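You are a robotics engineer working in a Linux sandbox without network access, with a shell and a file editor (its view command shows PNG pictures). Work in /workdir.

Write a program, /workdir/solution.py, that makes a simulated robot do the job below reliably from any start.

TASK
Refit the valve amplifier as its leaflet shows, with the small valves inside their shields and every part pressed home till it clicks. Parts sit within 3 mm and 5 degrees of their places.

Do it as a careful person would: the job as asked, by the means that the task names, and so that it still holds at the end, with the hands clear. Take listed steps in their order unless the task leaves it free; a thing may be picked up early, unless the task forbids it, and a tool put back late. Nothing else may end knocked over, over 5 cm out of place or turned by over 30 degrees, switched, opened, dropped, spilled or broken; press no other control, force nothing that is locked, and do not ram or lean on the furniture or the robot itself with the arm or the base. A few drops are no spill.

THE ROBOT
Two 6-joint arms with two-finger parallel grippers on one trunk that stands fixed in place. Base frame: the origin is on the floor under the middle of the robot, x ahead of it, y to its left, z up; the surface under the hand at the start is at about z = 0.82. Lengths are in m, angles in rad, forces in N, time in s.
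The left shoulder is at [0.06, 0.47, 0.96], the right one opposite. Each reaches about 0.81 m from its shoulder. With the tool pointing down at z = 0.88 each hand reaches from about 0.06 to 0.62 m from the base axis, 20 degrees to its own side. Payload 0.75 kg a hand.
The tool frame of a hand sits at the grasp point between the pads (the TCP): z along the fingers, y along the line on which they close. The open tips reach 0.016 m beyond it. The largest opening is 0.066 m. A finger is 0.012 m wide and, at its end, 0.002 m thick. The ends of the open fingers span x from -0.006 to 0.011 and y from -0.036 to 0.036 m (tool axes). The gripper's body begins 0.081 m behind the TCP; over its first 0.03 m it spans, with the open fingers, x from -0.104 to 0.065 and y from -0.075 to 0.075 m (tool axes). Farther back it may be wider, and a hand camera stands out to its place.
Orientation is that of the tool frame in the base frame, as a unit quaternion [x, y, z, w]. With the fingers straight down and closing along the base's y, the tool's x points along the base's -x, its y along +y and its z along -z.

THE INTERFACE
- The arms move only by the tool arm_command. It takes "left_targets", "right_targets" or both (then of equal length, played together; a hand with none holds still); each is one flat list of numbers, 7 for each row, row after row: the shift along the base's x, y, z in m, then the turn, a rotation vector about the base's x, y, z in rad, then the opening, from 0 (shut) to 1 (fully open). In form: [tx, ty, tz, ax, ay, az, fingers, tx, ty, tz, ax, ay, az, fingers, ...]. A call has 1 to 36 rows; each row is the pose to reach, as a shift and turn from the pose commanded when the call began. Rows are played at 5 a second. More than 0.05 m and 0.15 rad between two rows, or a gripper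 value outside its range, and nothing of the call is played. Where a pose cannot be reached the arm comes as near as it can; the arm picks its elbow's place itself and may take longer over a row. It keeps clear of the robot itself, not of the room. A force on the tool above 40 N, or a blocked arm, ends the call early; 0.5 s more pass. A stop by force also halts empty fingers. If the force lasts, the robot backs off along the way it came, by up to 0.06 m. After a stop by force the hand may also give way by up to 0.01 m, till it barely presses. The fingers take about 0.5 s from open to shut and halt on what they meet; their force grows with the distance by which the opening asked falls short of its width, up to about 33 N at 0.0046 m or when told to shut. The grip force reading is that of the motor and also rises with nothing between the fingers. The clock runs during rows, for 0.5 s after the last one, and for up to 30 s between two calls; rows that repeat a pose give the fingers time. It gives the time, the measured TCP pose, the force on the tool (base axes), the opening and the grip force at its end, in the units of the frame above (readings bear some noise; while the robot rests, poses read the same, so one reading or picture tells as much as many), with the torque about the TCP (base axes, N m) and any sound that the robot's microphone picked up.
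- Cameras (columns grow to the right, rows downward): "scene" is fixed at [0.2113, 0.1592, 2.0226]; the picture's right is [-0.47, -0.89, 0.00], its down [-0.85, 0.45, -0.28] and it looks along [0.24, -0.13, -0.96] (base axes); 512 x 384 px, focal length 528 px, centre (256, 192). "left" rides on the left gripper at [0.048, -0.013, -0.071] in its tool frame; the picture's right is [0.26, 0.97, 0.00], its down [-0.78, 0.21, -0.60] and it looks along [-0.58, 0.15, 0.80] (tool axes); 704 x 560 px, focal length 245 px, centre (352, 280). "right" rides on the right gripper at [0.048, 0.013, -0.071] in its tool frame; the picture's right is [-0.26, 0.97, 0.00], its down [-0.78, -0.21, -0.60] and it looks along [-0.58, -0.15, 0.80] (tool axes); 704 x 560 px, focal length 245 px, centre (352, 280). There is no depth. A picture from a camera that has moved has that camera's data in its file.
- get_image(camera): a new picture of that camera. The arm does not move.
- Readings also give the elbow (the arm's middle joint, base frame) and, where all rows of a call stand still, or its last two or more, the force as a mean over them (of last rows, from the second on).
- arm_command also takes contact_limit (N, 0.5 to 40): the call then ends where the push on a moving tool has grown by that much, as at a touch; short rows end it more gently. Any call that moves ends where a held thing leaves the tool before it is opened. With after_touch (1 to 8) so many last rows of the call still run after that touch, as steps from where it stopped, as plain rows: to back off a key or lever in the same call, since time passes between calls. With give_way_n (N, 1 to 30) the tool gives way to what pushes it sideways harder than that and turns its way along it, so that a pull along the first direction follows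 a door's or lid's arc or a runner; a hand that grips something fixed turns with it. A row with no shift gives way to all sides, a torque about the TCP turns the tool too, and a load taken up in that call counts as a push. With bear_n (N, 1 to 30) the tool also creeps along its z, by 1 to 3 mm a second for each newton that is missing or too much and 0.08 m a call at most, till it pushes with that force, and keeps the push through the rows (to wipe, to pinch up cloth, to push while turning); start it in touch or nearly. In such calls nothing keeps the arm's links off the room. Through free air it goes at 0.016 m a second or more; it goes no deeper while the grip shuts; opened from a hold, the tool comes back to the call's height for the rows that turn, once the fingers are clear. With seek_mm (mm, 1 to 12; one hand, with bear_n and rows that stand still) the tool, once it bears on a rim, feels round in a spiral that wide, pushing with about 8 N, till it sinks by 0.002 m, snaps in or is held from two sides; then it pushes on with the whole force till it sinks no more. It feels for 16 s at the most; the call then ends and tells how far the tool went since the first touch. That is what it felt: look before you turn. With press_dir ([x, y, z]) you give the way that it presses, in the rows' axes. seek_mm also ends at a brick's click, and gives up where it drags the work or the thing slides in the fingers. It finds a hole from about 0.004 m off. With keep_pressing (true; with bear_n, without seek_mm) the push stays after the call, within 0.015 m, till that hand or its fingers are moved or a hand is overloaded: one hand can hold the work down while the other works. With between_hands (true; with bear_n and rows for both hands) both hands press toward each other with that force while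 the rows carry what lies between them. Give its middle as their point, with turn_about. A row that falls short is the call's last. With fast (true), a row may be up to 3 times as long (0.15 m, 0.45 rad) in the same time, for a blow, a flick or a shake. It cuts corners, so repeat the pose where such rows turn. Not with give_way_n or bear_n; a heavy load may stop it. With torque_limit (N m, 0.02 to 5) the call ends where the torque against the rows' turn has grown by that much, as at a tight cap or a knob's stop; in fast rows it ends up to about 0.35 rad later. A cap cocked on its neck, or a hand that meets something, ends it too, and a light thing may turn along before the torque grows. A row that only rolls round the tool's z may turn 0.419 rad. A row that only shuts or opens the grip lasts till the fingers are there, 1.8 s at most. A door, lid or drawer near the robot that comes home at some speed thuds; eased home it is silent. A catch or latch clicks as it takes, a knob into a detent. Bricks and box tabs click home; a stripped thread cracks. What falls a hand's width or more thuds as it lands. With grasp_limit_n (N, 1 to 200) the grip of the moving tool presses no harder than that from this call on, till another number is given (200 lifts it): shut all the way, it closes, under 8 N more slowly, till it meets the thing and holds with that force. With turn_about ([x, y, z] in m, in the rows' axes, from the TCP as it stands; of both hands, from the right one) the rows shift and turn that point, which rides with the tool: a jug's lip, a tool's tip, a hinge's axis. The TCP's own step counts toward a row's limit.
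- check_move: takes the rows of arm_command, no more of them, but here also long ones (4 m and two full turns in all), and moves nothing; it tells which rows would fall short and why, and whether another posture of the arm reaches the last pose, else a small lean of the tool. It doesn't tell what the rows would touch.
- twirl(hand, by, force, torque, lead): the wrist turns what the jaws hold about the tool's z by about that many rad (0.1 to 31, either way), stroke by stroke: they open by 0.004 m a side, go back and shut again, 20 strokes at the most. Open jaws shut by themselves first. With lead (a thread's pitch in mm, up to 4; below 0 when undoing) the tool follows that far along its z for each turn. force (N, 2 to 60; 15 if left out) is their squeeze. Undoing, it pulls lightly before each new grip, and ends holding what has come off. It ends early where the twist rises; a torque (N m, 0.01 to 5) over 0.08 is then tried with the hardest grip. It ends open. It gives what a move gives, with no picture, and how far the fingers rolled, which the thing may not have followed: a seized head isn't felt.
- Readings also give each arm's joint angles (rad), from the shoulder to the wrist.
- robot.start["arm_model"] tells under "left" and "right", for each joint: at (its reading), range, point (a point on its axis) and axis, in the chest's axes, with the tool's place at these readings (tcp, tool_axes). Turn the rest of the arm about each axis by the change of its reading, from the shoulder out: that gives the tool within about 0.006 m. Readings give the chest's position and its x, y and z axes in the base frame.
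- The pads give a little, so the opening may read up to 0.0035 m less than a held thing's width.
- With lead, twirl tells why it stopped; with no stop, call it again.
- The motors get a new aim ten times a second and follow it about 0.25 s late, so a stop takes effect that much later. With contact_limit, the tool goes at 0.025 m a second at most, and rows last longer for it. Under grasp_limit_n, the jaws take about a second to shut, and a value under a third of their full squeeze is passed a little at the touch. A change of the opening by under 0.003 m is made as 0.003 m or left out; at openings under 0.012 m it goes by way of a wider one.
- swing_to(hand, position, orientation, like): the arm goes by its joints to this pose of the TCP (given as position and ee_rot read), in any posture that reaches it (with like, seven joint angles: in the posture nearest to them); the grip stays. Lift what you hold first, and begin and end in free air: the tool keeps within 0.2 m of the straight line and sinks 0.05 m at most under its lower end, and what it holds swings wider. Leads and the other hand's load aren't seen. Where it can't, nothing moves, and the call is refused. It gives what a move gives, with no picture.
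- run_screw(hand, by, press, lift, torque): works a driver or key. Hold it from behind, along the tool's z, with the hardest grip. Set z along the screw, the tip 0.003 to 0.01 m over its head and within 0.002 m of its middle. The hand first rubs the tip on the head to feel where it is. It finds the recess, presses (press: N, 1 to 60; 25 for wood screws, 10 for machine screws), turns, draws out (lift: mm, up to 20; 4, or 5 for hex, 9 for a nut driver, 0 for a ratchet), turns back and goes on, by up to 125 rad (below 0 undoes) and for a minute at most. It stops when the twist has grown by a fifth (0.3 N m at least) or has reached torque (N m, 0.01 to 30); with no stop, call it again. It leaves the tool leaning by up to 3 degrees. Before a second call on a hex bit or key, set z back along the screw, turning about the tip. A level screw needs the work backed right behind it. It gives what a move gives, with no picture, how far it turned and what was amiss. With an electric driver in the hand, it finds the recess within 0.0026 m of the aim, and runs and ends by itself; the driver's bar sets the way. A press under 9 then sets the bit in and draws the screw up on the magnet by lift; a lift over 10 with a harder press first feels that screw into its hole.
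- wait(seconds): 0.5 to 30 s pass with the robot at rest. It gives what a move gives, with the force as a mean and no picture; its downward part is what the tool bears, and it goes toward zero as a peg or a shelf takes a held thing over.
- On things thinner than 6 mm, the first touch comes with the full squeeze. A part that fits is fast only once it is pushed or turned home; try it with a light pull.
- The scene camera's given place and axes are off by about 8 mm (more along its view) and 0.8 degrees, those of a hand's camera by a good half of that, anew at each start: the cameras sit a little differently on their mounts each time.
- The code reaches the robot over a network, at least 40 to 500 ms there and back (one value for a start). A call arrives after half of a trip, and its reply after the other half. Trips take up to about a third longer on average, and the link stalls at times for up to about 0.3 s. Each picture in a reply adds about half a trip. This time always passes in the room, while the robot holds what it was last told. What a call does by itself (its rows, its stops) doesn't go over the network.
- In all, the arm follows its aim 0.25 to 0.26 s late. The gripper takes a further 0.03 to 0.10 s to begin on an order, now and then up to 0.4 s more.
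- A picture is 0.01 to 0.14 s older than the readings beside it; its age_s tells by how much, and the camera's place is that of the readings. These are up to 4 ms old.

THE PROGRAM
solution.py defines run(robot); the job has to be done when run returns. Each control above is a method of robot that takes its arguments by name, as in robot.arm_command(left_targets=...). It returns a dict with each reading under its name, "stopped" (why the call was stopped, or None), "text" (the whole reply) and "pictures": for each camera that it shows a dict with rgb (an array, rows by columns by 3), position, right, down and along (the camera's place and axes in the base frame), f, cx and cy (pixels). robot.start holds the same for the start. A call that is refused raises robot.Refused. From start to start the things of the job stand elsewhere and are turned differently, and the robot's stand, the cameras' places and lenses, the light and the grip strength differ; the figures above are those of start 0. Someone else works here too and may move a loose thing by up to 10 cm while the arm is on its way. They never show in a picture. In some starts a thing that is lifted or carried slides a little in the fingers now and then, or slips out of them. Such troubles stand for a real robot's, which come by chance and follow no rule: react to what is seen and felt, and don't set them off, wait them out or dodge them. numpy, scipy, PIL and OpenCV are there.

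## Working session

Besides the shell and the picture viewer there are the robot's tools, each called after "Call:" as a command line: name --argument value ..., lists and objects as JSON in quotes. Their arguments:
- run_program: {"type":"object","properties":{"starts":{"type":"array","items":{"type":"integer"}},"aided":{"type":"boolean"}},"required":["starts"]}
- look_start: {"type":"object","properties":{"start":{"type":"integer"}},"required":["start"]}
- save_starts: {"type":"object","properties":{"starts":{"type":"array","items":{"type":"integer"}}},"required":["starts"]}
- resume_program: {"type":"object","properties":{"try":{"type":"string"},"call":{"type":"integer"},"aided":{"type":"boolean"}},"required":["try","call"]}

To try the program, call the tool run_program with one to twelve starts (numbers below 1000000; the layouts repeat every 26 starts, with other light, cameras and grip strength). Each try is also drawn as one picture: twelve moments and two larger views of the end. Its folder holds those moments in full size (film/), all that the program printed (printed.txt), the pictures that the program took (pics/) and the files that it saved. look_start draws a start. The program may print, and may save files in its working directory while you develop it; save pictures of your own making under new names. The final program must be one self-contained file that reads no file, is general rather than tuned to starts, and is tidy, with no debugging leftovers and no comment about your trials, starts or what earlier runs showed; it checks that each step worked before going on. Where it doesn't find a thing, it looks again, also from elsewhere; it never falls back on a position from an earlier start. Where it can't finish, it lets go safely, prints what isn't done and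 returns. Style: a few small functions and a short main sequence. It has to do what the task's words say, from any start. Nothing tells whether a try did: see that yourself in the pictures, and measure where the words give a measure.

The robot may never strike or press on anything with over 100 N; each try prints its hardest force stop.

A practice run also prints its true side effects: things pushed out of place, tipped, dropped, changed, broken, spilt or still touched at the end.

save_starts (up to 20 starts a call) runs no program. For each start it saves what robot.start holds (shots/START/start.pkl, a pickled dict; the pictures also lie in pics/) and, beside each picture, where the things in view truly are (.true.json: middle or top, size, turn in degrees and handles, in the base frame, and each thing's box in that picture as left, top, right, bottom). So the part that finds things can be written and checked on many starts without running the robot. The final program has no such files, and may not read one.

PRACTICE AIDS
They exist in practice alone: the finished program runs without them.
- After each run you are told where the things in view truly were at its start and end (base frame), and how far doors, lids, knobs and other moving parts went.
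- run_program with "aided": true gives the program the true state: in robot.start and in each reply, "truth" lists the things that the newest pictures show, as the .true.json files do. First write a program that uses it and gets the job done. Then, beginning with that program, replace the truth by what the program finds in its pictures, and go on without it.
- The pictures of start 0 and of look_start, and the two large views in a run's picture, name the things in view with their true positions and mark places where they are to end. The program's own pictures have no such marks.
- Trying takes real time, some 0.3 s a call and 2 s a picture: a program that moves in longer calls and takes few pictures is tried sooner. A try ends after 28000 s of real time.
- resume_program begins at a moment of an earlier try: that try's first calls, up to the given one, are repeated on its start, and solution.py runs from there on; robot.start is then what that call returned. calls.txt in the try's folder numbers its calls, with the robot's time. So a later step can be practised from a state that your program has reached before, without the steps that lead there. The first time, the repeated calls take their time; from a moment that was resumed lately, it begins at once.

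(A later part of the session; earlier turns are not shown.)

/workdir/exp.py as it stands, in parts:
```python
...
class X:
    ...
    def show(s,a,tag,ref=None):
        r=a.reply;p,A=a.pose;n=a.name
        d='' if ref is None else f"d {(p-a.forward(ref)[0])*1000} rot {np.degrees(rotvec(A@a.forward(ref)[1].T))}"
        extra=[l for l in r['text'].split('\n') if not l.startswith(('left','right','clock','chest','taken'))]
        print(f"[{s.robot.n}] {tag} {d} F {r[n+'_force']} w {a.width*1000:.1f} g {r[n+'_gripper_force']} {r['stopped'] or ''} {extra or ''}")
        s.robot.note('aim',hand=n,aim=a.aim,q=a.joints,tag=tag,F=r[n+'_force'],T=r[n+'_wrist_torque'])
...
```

Call:
run_program --starts '[1,5,6,11,14,24]' --aided true

```text
start 1: the program ran to its end; ended at 2347 s after 1047 calls; force stops 2, the hardest at 50 N; side effects: none; picture: runs/018_start1/film.png
truly, at the start (base frame, m): red-based valve middle [0.587, 0.336, 0.878], turned -97.0 degrees; blue capacitor middle [0.579, 0.265, 0.861], turned -97.0 degrees; black-based valve middle [0.571, 0.193, 0.872], turned -97.0 degrees; black-based valve middle [0.513, 0.2, 0.872], turned -97.0 degrees; small valve middle [0.53, 0.343, 0.858], turned -97.0 degrees; small valve middle [0.476, 0.276, 0.83], turned -120.0 degrees; valve shield middle [0.707, -0.203, 0.834], turned 180.0 degrees; valve shield middle [0.545, -0.162, 0.834], turned 91.0 degrees; red pilot jewel middle [0.59, -0.358, 0.846], turned -91.0 degrees; cream knob middle [0.51, -0.256, 0.847], turned -27.0 degrees; brown knob middle [0.522, -0.403, 0.832], turned 178.0 degrees; brown knob middle [0.513, -0.326, 0.847], turned -96.0 degrees; postal scale power switch middle [0.524, 0.645, 0.851], turned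 to -10.0 degrees (shut -10.0, open 10.0); amplifier chassis middle [0.58, -0.005, 0.864], turned -90.0 degrees; knob board middle [0.562, -0.285, 0.829], turned -91.0 degrees; postal scale tare button middle [0.525, 0.48, 0.849], slid to -0.0 (shut 0.0, open 0.003)
truly, at the end (base frame, m): red-based valve middle [0.628, 0.019, 0.914], turned -35.0 degrees; blue capacitor middle [0.632, -0.051, 0.899], turned 40.0 degrees; black-based valve middle [0.57, -0.094, 0.908], turned 117.0 degrees; black-based valve middle [0.648, -0.009, 0.877], turned 97.0 degrees; small valve middle [0.573, 0.103, 0.893], turned -119.0 degrees; small valve middle [0.572, 0.043, 0.893], turned -169.0 degrees; valve shield middle [0.391, -0.17, 0.834], turned 135.0 degrees; valve shield middle [0.545, -0.162, 0.834], turned 91.0 degrees; red pilot jewel middle [0.59, -0.358, 0.846], turned -91.0 degrees; cream knob middle [0.51, -0.256, 0.847], turned -27.0 degrees; brown knob middle [0.522, -0.403, 0.832], turned 178.0 degrees; brown knob middle [0.513, -0.326, 0.847], turned -96.0 degrees; padded envelope middle [0.35, -0.81, 0.827], turned -88.0 degrees; knob board middle [0.562, -0.285, 0.829], turned -91.0 degrees; thank-you card middle [0.58, -0.71, 0.82], turned -90.0 degrees
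truly, parts that move: postal scale power switch turns from -10 (shut) to 10 (open) degrees: -10 at the start, -10 to -10 on the way, -10 at the end; postal scale tare button slides from 0 (shut) to 3 (open) mm: -0 at the start, -0 to -0 on the way, -0 at the end; barcode scanner power switch turns from -10 (shut) to 10 (open) degrees: -10 at the start, -10 to -10 on the way, -10 at the end; impulse sealer timer dial turns from 0 (shut) to 120 (open) degrees: 0 at the start, 0 to 0 on the way, 0 at the end; impulse sealer arm turns from -48 (shut) to 0 (open) degrees: -48 at the start, -48 to -48 on the way, -48 at the end
Trouble: the valve shield is not where it was
Trouble: the valve shield is not where it was
Trouble: the valve shield is not where it was
Trouble: the left arm was stopped in row 15 (left hand): the force on the tool passed its limit at 40 N (the readings are from after the stop); the commanded pose is now the measured one
Trouble: the valve shield is not where it was
Trouble: the valve shield is not where it was
Trouble: the valve shield is not where it was
Trouble: the left arm was stopped in row 2 (left hand): the force on the tool passed its limit at 50 N (the readings are from after the stop) (hand on the other arm); the commanded pose is now the measured one
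Trouble: the black-based valve is not where it was
Trouble: row 1 steps farther than a row can; nothing moved
EXC Refused('row 1 steps farther than a row can; nothing moved')
calls 1047 pics 370 cpu 274 real 2501 MB 427

start 5: the program ran to its end; ended at 3169 s after 1355 calls; force stops 0; side effects: none; picture: runs/018_start5/film.png
truly, at the start (base frame, m): red-based valve middle [0.564, 0.346, 0.878], turned -83.0 degrees; blue capacitor middle [0.573, 0.275, 0.861], turned -83.0 degrees; black-based valve middle [0.582, 0.204, 0.872], turned -83.0 degrees; black-based valve middle [0.525, 0.196, 0.872], turned -83.0 degrees; small valve middle [0.507, 0.339, 0.858], turned -83.0 degrees; small valve middle [0.516, 0.268, 0.858], turned -83.0 degrees; valve shield middle [0.529, -0.288, 0.852], turned 90.0 degrees; valve shield middle [0.582, -0.216, 0.852], turned -169.0 degrees; red pilot jewel middle [0.579, -0.365, 0.846], turned -90.0 degrees; cream knob middle [0.493, -0.161, 0.837], turned 70.0 degrees; brown knob middle [0.466, -0.285, 0.832], turned 100.0 degrees; brown knob middle [0.45, -0.376, 0.829], turned -28.0 degrees; postal scale power switch middle [0.524, 0.645, 0.851], turned to -10.0 degrees (shut -10.0, open 10.0); knob board middle [0.55, -0.293, 0.829], turned -90.0 degrees; amplifier chassis middle [0.58, -0.005, 0.864], turned -90.0 degrees; postal scale tare button middle [0.525, 0.48, 0.849], slid to -0.0 (shut 0.0, open 0.003)
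truly, at the end (base frame, m): red-based valve middle [0.627, 0.02, 0.914], turned -12.0 degrees; blue capacitor middle [0.627, -0.047, 0.897], turned 55.0 degrees; black-based valve middle [0.573, -0.098, 0.907], turned -13.0 degrees; black-based valve middle [0.572, -0.027, 0.907], turned -173.0 degrees; valve shield middle [0.572, 0.103, 0.895], turned -160.0 degrees; valve shield middle [0.572, 0.043, 0.895], turned -145.0 degrees; red pilot jewel middle [0.514, 0.13, 0.871], turned 12.0 degrees; cream knob middle [0.495, -0.161, 0.829], turned 68.0 degrees; brown knob middle [0.466, -0.285, 0.832], turned 100.0 degrees; brown knob middle [0.45, -0.376, 0.829], turned -28.0 degrees; postal scale tare button middle [0.525, 0.48, 0.849], slid to -0.0 (shut 0.0, open 0.003); padded envelope middle [0.35, -0.81, 0.827], turned -88.0 degrees; knob board middle [0.55, -0.293, 0.829], turned -90.0 degrees; valve board middle [0.543, 0.272, 0.829], turned -83.0 degrees; postal scale middle [0.65, 0.56, 0.843], turned -90.0 degrees; thank-you card middle [0.58, -0.71, 0.82], turned -90.0 degrees
truly, parts that move: postal scale power switch turns from -10 (shut) to 10 (open) degrees: -10 at the start, -10 to -10 on the way, -10 at the end; postal scale tare button slides from 0 (shut) to 3 (open) mm: -0 at the start, -0 to -0 on the way, -0 at the end; barcode scanner power switch turns from -10 (shut) to 10 (open) degrees: -10 at the start, -10 to -10 on the way, -10 at the end; impulse sealer arm turns from -48 (shut) to 0 (open) degrees: -48 at the start, -48 to -48 on the way, -48 at the end; impulse sealer timer dial turns from 0 (shut) to 120 (open) degrees: 0 at the start, 0 to 0 on the way, 0 at the end; tape gun tape roll turns from 0 (shut) to 360 (open) degrees: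 0 at the start, 0 to 0 on the way, 0 at the end
Trouble: the red pilot jewel did not click
Trouble: the red pilot jewel is not where it was
Trouble: the red pilot jewel is not where it was
Trouble: the red pilot jewel is not where it was
Trouble: the red pilot jewel is off its place
Trouble: the red pilot jewel is not where it was
Trouble: the red pilot jewel is not where it was
Trouble: the red pilot jewel is not where it was
Trouble: the red pilot jewel is not where it was
Trouble: the red pilot jewel is not where it was
Not done: step 9 - red pilot jewel
Not done: step 10 - cream knob
Not done: step 11 - brown knob
Not done: step 12 - brown knob
calls 1355 pics 493 cpu 331 real 3237 MB 502

start 6: the program ran to its end; ended at 1541 s after 679 calls; force stops 0; side effects: none; picture: runs/018_start6/film.png
truly, at the start (base frame, m): red-based valve middle [0.594, 0.342, 0.878], turned -90.0 degrees; blue capacitor middle [0.594, 0.27, 0.861], turned -90.0 degrees; black-based valve middle [0.594, 0.198, 0.872], turned -90.0 degrees; black-based valve middle [0.441, 0.173, 0.835], turned -88.0 degrees; small valve middle [0.536, 0.342, 0.858], turned -90.0 degrees; small valve middle [0.492, 0.379, 0.83], turned 157.0 degrees; valve shield middle [0.626, -0.205, 0.852], turned -95.0 degrees; valve shield middle [0.58, -0.267, 0.852], turned -1.0 degrees; red pilot jewel middle [0.55, -0.398, 0.829], turned -94.0 degrees; cream knob middle [0.561, -0.172, 0.835], turned -179.0 degrees; brown knob middle [0.558, -0.318, 0.847], turned 80.0 degrees; brown knob middle [0.578, -0.357, 0.847], turned -90.0 degrees; valve board middle [0.565, 0.27, 0.829], turned -90.0 degrees; amplifier chassis middle [0.58, -0.005, 0.864], turned -90.0 degrees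; knob board middle [0.607, -0.285, 0.829], turned -90.0 degrees; postal scale tare button middle [0.525, 0.48, 0.849], slid to -0.0 (shut 0.0, open 0.003)
truly, at the end (base frame, m): red-based valve middle [0.622, 0.029, 0.914], turned -38.0 degrees; blue capacitor middle [0.624, -0.037, 0.898], turned 65.0 degrees; black-based valve middle [0.568, -0.02, 0.907], turned -78.0 degrees; black-based valve middle [0.572, -0.091, 0.908], turned 39.0 degrees; small valve middle [0.564, 0.11, 0.893], turned -88.0 degrees; valve shield middle [0.565, 0.05, 0.895], turned -159.0 degrees; valve shield middle [0.563, 0.11, 0.895], turned -161.0 degrees; red pilot jewel middle [0.513, 0.108, 0.882], turned 125.0 degrees; cream knob middle [0.516, 0.048, 0.874], turned 92.0 degrees; brown knob middle [0.521, -0.092, 0.874], turned 99.0 degrees; brown knob middle [0.518, -0.022, 0.874], turned -2.0 degrees; postal scale tare button middle [0.525, 0.48, 0.849], slid to -0.0 (shut 0.0, open 0.003); postal scale power switch middle [0.525, 0.645, 0.851], turned to -10.0 degrees (shut -10.0, open 10.0); padded envelope middle [0.35, -0.81, 0.827], turned -88.0 degrees; thank-you card middle [0.58, -0.71, 0.82], turned -90.0 degrees
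truly, parts that move: postal scale tare button slides from 0 (shut) to 3 (open) mm: -0 at the start, -0 to -0 on the way, -0 at the end; postal scale power switch turns from -10 (shut) to 10 (open) degrees: -10 at the start, -10 to -10 on the way, -10 at the end; barcode scanner power switch turns from -10 (shut) to 10 (open) degrees: -10 at the start, -10 to -10 on the way, -10 at the end; impulse sealer timer dial turns from 0 (shut) to 120 (open) degrees: 0 at the start, 0 to 0 on the way, 0 at the end; tape gun tape roll turns from 0 (shut) to 360 (open) degrees: 0 at the start, 0 to 0 on the way, 0 at the end; impulse sealer arm turns from -48 (shut) to 0 (open) degrees: -48 at the start, -48 to -48 on the way, -48 at the end
calls 679 pics 161 cpu 138 real 1738 MB 402

start 11: the program ran to its end; ended at 1830 s after 828 calls; force stops 2, the hardest at 48 N; side effects: amp bass is still touched; picture: runs/018_start11/film.png
truly, at the start (base frame, m): red-based valve middle [0.595, 0.364, 0.878], turned -99.0 degrees; blue capacitor middle [0.583, 0.293, 0.861], turned -99.0 degrees; black-based valve middle [0.571, 0.222, 0.872], turned -99.0 degrees; black-based valve middle [0.514, 0.232, 0.872], turned -99.0 degrees; small valve middle [0.506, 0.41, 0.83], turned 156.0 degrees; small valve middle [0.526, 0.303, 0.858], turned -99.0 degrees; valve shield middle [0.576, -0.211, 0.87], turned -66.0 degrees; valve shield middle [0.625, -0.325, 0.852], turned -169.0 degrees; red pilot jewel middle [0.616, -0.403, 0.829], turned 98.0 degrees; cream knob middle [0.53, -0.249, 0.847], turned 151.0 degrees; brown knob middle [0.667, -0.41, 0.829], turned 81.0 degrees; brown knob middle [0.532, -0.409, 0.829], turned -105.0 degrees; padded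 envelope middle [0.35, -0.81, 0.827], turned -88.0 degrees; postal scale power switch middle [0.524, 0.645, 0.851], turned to -10.0 degrees (shut -10.0, open 10.0); thank-you card middle [0.58, -0.71, 0.82], turned -90.0 degrees; parcel middle [0.31, -1.05, 0.845], turned -100.0 degrees
truly, at the end (base frame, m): red-based valve middle [0.627, 0.02, 0.914], turned -39.0 degrees; blue capacitor middle [0.627, -0.047, 0.897], turned 18.0 degrees; black-based valve middle [0.572, -0.097, 0.907], turned -139.0 degrees; black-based valve middle [0.573, -0.027, 0.907], turned 161.0 degrees; valve shield middle [0.572, 0.103, 0.895], turned -36.0 degrees; valve shield middle [0.572, 0.043, 0.895], turned 91.0 degrees; cream knob middle [0.523, 0.043, 0.874], turned 121.0 degrees; brown knob middle [0.511, -0.094, 0.91], turned -112.0 degrees; brown knob middle [0.522, -0.027, 0.874], turned -113.0 degrees; amplifier chassis middle [0.58, -0.005, 0.864], turned -90.0 degrees; knob board middle [0.578, -0.289, 0.829], turned -66.0 degrees; amplifier leaflet middle [0.81, -0.03, 0.953], turned -90.0 degrees; valve board middle [0.554, 0.298, 0.829], turned -100.0 degrees; postal scale middle [0.65, 0.56, 0.843], turned -90.0 degrees
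truly, parts that move: postal scale power switch turns from -10 (shut) to 10 (open) degrees: -10 at the start, -10 to -10 on the way, -10 at the end; barcode scanner power switch turns from -10 (shut) to 10 (open) degrees: -10 at the start, -10 to -10 on the way, -10 at the end; impulse sealer arm turns from -48 (shut) to 0 (open) degrees: -48 at the start, -48 to -48 on the way, -48 at the end; postal scale tare button slides from 0 (shut) to 3 (open) mm: -0 at the start, -0 to -0 on the way, -0 at the end; impulse sealer timer dial turns from 0 (shut) to 120 (open) degrees: 0 at the start, 0 to 0 on the way, 0 at the end
Trouble: it found no way there; nothing moved
Trouble: the left arm was stopped in row 4 (left hand): the force on the tool passed its limit at 48 N (the readings are from after the stop); the commanded pose is now the measured one
Trouble: the brown knob cannot be put there as it is held
Trouble: the brown knob cannot be put there as it is held
Trouble: the brown knob cannot be put there as it is held
Trouble: the brown knob cannot be put there as it is held
Trouble: the brown knob cannot be put there as it is held
Trouble: the brown knob cannot be put there as it is held
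Trouble: the brown knob cannot be put there as it is held
Trouble: the brown knob cannot be put there as it is held
EXC Trouble('the brown knob cannot be put there as it is held')
calls 828 pics 207 cpu 170 real 2109 MB 427

start 14: the program ran to its end; ended at 1434 s after 618 calls; force stops 0; side effects: none; picture: runs/018_start14/film.png
truly, at the start (base frame, m): red-based valve middle [0.594, 0.242, 0.878], turned -90.0 degrees; blue capacitor middle [0.594, 0.17, 0.861], turned -90.0 degrees; black-based valve middle [0.594, 0.098, 0.872], turned -90.0 degrees; black-based valve middle [0.472, 0.082, 0.835], turned -172.0 degrees; small valve middle [0.536, 0.242, 0.858], turned -90.0 degrees; small valve middle [0.536, 0.17, 0.858], turned -90.0 degrees; valve shield middle [0.637, -0.295, 0.852], turned -114.0 degrees; valve shield middle [0.604, -0.386, 0.87], turned -101.0 degrees; red pilot jewel middle [0.591, -0.456, 0.846], turned -101.0 degrees; cream knob middle [0.525, -0.262, 0.835], turned 86.0 degrees; brown knob middle [0.555, -0.406, 0.847], turned -89.0 degrees; brown knob middle [0.526, -0.352, 0.847], turned 102.0 degrees; padded envelope middle [0.35, -0.91, 0.827], turned -88.0 degrees; postal scale power switch middle [0.524, 0.545, 0.851], turned to -10.0 degrees (shut -10.0, open 10.0); thank-you card middle [0.58, -0.81, 0.82], turned -90.0 degrees; postal scale tare button middle [0.525, 0.38, 0.849], slid to -0.0 (shut 0.0, open 0.003)
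truly, at the end (base frame, m): red-based valve middle [0.627, -0.081, 0.914], turned -140.0 degrees; blue capacitor middle [0.627, -0.147, 0.897], turned 80.0 degrees; black-based valve middle [0.572, -0.128, 0.907], turned -160.0 degrees; black-based valve middle [0.574, -0.197, 0.908], turned 102.0 degrees; small valve middle [0.572, 0.003, 0.893], turned -73.0 degrees; valve shield middle [0.572, -0.057, 0.895], turned 150.0 degrees; valve shield middle [0.572, 0.003, 0.895], turned -49.0 degrees; red pilot jewel middle [0.522, 0.003, 0.882], turned -31.0 degrees; cream knob middle [0.523, -0.057, 0.874], turned 4.0 degrees; brown knob middle [0.522, -0.127, 0.874], turned -90.0 degrees; brown knob middle [0.522, -0.197, 0.874], turned 113.0 degrees; postal scale power switch middle [0.524, 0.545, 0.851], turned to -10.0 degrees (shut -10.0, open 10.0); postal scale tare button middle [0.525, 0.38, 0.849], slid to -0.0 (shut 0.0, open 0.003); knob board middle [0.576, -0.38, 0.829], turned -101.0 degrees; postal scale middle [0.65, 0.46, 0.843], turned -90.0 degrees
truly, parts that move: postal scale power switch turns from -10 (shut) to 10 (open) degrees: -10 at the start, -10 to -10 on the way, -10 at the end; postal scale tare button slides from 0 (shut) to 3 (open) mm: -0 at the start, -0 to -0 on the way, -0 at the end; barcode scanner power switch turns from -10 (shut) to 10 (open) degrees: -10 at the start, -10 to -10 on the way, -10 at the end; impulse sealer arm turns from -48 (shut) to 0 (open) degrees: -48 at the start, -48 to -48 on the way, -48 at the end; impulse sealer timer dial turns from 0 (shut) to 120 (open) degrees: 0 at the start, 0 to 0 on the way, 0 at the end
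calls 618 pics 142 cpu 126 real 1673 MB 401

start 24: the program ran to its end; ended at 1637 s after 728 calls; force stops 0; side effects: none; picture: runs/018_start24/film.png
truly, at the start (base frame, m): red-based valve middle [0.594, 0.342, 0.878], turned -90.0 degrees; blue capacitor middle [0.594, 0.27, 0.861], turned -90.0 degrees; black-based valve middle [0.594, 0.198, 0.872], turned -90.0 degrees; black-based valve middle [0.536, 0.198, 0.872], turned -90.0 degrees; small valve middle [0.536, 0.342, 0.858], turned -90.0 degrees; small valve middle [0.507, 0.388, 0.83], turned 103.0 degrees; valve shield middle [0.679, -0.162, 0.834], turned 87.0 degrees; valve shield middle [0.636, -0.285, 0.87], turned -90.0 degrees; red pilot jewel middle [0.636, -0.357, 0.846], turned -90.0 degrees; cream knob middle [0.578, -0.213, 0.847], turned -90.0 degrees; brown knob middle [0.578, -0.285, 0.847], turned -90.0 degrees; brown knob middle [0.504, -0.375, 0.829], turned -76.0 degrees; padded envelope middle [0.35, -0.81, 0.827], turned -88.0 degrees; postal scale power switch middle [0.524, 0.645, 0.851], turned to -10.0 degrees (shut -10.0, open 10.0); thank-you card middle [0.58, -0.71, 0.82], turned -90.0 degrees; postal scale tare button middle [0.525, 0.48, 0.849], slid to -0.0 (shut 0.0, open 0.003)
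truly, at the end (base frame, m): red-based valve middle [0.627, 0.02, 0.914], turned -29.0 degrees; blue capacitor middle [0.627, -0.047, 0.897], turned 1.0 degrees; black-based valve middle [0.572, -0.097, 0.907], turned 81.0 degrees; black-based valve middle [0.572, -0.027, 0.907], turned 169.0 degrees; small valve middle [0.572, 0.103, 0.893], turned -120.0 degrees; valve shield middle [0.572, 0.043, 0.895], turned -55.0 degrees; valve shield middle [0.572, 0.103, 0.895], turned -53.0 degrees; red pilot jewel middle [0.522, 0.103, 0.882], turned 4.0 degrees; cream knob middle [0.523, 0.043, 0.874], turned -118.0 degrees; brown knob middle [0.522, -0.027, 0.874], turned -60.0 degrees; brown knob middle [0.522, -0.097, 0.874], turned -38.0 degrees; postal scale tare button middle [0.525, 0.48, 0.849], slid to -0.0 (shut 0.0, open 0.003); postal scale power switch middle [0.524, 0.645, 0.851], turned to -10.0 degrees (shut -10.0, open 10.0); padded envelope middle [0.35, -0.81, 0.827], turned -88.0 degrees; thank-you card middle [0.58, -0.71, 0.82], turned -90.0 degrees; postal scale middle [0.65, 0.56, 0.843], turned -90.0 degrees
truly, parts that move: postal scale power switch turns from -10 (shut) to 10 (open) degrees: -10 at the start, -10 to -10 on the way, -10 at the end; postal scale tare button slides from 0 (shut) to 3 (open) mm: -0 at the start, -0 to -0 on the way, -0 at the end; barcode scanner power switch turns from -10 (shut) to 10 (open) degrees: -10 at the start, -10 to -10 on the way, -10 at the end; impulse sealer timer dial turns from 0 (shut) to 120 (open) degrees: 0 at the start, 0 to 0 on the way, 0 at the end; impulse sealer arm turns from -48 (shut) to 0 (open) degrees: -48 at the start, -48 to -48 on the way, -48 at the end
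calls 728 pics 174 cpu 149 real 1899 MB 403
```

```bash
cd /workdir; cat > show.sh <<'E'
# show.sh run from to : compact log lines between call numbers
awk -v a=${2:-0} -v b=${3:-99999} '{n=substr($1,2)+0} /^\[/{on=(n>=a&&n<=b)} on' runs/$1/steps.txt | sed -E 's/^\[([0-9]+) p[0-9]+ t[0-9]+ c[0-9]+\] */\1 /; s/ +/ /g; s/\[ /[/g; s/ \]/]/g; s/-based valve//g; s/ tilt 0 head 0//; s/truetilt/tt/; s/held foot/hf/; s/red pilot //g; s/valve shield/shield/g; s/blue capacitor/cap/g' | cut -c1-${4:-200}
E
bash show.sh 018_start1 0 760 | grep -v "^[0-9]* plan " | awk 'NR<=4 || $1>380' | head -60
```

```text
39 calibrate (array([0.58, -0.01, 0.]), np.True_)
39 chassis [0.58 -0.01 0.]
41 take_stock
74 missing [('shield [120.8 -200.4 13.9] tilt 90 head -84', np.float64(0.16))]
406 missing [('shield [49. -572. 13.9] tilt 90 head -90', np.float64(0.09))]
428 boards {'left': array([-30.9, 273.5, -7.]), 'right': array([-20.4, -279.9, -1.])}
428 shield [-36.7 -156.3 13.9] tilt 90 head 0; brown knob [-68.4 -318.9 27.]; brown knob [-59.2 -396.2 12.] tilt 90 head -92; cream knob [-71.8 -249.2 27.]; jewel [7.5 -351.6 26.5]; shield [-371. 510.
428 STEP 7 shield
441 TROUBLE fit_part the shield is not where it was
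458 inspect 6:0.08/0.0 5:0.07/0.03 4:0.18/0.04 3:0.18/0.03 2:0.39/0.08 1:0.12/0.09
458 take_stock
495 missing [('shield [-368.3 415.3 32.2] tilt 180 head 0', np.float64(0.08))]
521 boards {'left': array([-23.8, 338.1, -9.]), 'right': array([-20.3, -280.7, -1.])}
521 shield [-36.9 -156.4 13.9] tilt 90 head 1; brown knob [-68.7 -319.1 27.]; brown knob [-59.2 -396.6 12.] tilt 90 head -92; cream knob [-71.8 -249.1 27.]; jewel [7.7 -352.2 26.5]; shield [-371.5 -17
521 STEP 7 shield
536 TROUBLE fit_part the shield is not where it was
562 inspect 6:0.11/0.02 5:0.11/0.04 4:0.17/0.04 3:0.16/0.03 2:0.38/0.08 1:0.13/0.1
562 take_stock
574 !! left stopped in row 15 (left hand): the force on the tool passed its limit at 40 N (the reading
574 TROUBLE take_stock the left arm was stopped in row 15 (left hand): the force on the tool passed its limit at 40 N (the readings are from after the stop); the commanded pose is now the measured one
591 inspect 6:0.12/0.05 5:0.15/0.08 4:0.16/0.09 3:0.2/0.09 2:0.41/0.1 1:0.13/0.13
591 take_stock
625 missing [('shield [49.1 -572. 13.9] tilt 90 head -90', np.float64(0.08))]
647 boards {'left': array([-31. , 273.4, -7.]), 'right': array([-20.4, -279.9, -1.])}
647 shield [-36.9 -156.6 13.9] tilt 90 head 1; brown knob [-68.7 -319.2 27.]; brown knob [-59.2 -396.7 12.] tilt 90 head -92; cream knob [-71.7 -249.4 27.]; jewel [7.6 -351.7 26.5]; shield [-371.3 510
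647 STEP 7 shield
660 TROUBLE fit_part the shield is not where it was
677 inspect 6:0.08/0.01 5:0.06/0.03 4:0.18/0.04 3:0.18/0.03 2:0.38/0.09 1:0.12/0.1
677 take_stock
714 missing [('shield [-368.6 416.9 32.2] tilt 180 head 0', np.float64(0.08))]
740 boards {'left': array([-35.1, 267.4, -9.]), 'right': array([-20.5, -280.8, -1.])}
740 shield [-36.6 -156.6 13.9] tilt 90 head 1; brown knob [-68.4 -319.2 27.]; brown knob [-59.2 -396.6 12.] tilt 90 head -92; cream knob [-71.5 -249.3 27.]; jewel [7.7 -351.8 26.5]; shield [-371.5 -17
740 STEP 7 shield
754 TROUBLE fit_part the shield is not where it was
```

```bash
cd /workdir; bash show.sh 018_start1 74 400 330 | grep -A30 -E "missing|STEP 7" | grep -v "^[0-9]* plan " | awk '$1<100 || $1>340'; echo; bash show.sh 018_start1 755 1100 170 | grep -v -E "boards|missing|take_stock$|brown knob \["| head -20; grep -A12 Traceback runs/018_start1/steps.txt | tail -9
```

```text
74 missing [('shield [120.8 -200.4 13.9] tilt 90 head -84', np.float64(0.16))]
96 boards {'left': array([-30.8, 273.3, -6.]), 'right': array([-20.4, -279.7, -1.])}
96 cap [-1.7 270.8 41.5]; black [-67.4 205.2 52.]; black [-9.9 199. 52.]; red [6.9 341.6 58.5]; small valve [-102. 283.3 10.2] tilt 90 head 59; shield [-36.6 -156.5 13.9] tilt 90 head 1; brown knob [-68.4 -319.3 27.]; brown knob [-59.2 -396.2 12.] tilt 90 head -92; cream knob [-71.8 -249.2 27.]; small valve [-51.3 348.2 38.]; je
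96 STEP 1 red
--
344 STEP 7 shield
356 TROUBLE fit_part the shield is not where it was
372 inspect 6:0.12/0.05 5:0.14/0.08 4:0.18/0.08 3:0.17/0.08 2:0.39/0.08 1:0.14/0.12
372 take_stock

774 inspect 6:0.1/0.06 5:0.13/0.03 4:0.19/0.06 3:0.19/0.05 2:0.4/0.08 1:0.13/0.1
836 STEP 7 shield
849 TROUBLE fit_part the shield is not where it was
866 inspect 6:0.12/0.05 5:0.14/0.04 4:0.21/0.05 3:0.2/0.07 2:0.39/0.09 1:0.17/0.14
901 STEP 7 shield
904 !! left heard: pop False
914 look shield [125.4 -197.8 13.9] tilt 90 head -90 0.22 5 way 0.22 0.40 err [-1.8 0.1 -0.1] tt 90
914 plan_push 8.5 ('right', array([0.38, -48. , 0.]))
914 plan 14.9 right hf [50.5 0. 14.5] ang -90.0 to shield [-190. 5.6 13.9] tilt 90 head 135
930 picked w 26.5 hf [50.6 -0. 13.7] ang -90.0 settle 5x [0.4 -0.1 0.7] 0.2d last [0.1 0.7 0.]
940 !! left stopped in row 2 (left hand): the force on the tool passed its limit at 50 N (the readings
940 TROUBLE fit_part the left arm was stopped in row 2 (left hand): the force on the tool passed its limit at 50 N (the readings are from after the stop) (hand on the oth
947 held [0.2 0. -4.1] turn 0.7 s 0.32 tilt 89.6 err [-1.4 0.8 -2.] tt 90 ch [0.4 -0.2 -0.2] 0.19 ch [0.6 -0.2 -0.3] 0.22 ch [0.5 -0.3 -0.5] 0.21 ch [0.5 -0.2 -0.2] 0.19 
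952 set down
966 inspect 6:0.12/0.05 5:0.15/0.07 4:0.16/0.08 3:GONE -0.05/0.19 2:0.28/0.03 1:0.15/0.1
1022 STEP 3 black
1036 TROUBLE fit_part the black is not where it was
1047 Traceback (most recent call last):
 File "/workdir/harness.py", line 12, in call
 s.n+=1;r=getattr(s._r,name)(**k);d={a:b for a,b in r.items() if a!='pictures'}
    s.n+=1;r=getattr(s._r,name)(**k);d={a:b for a,b in r.items() if a!='pictures'}
             ~~~~~~~~~~~~~~~~~~^^^^^
           ~~~~~~~~~~~~^^
Refused: row 1 steps farther than a row can; nothing moved
```

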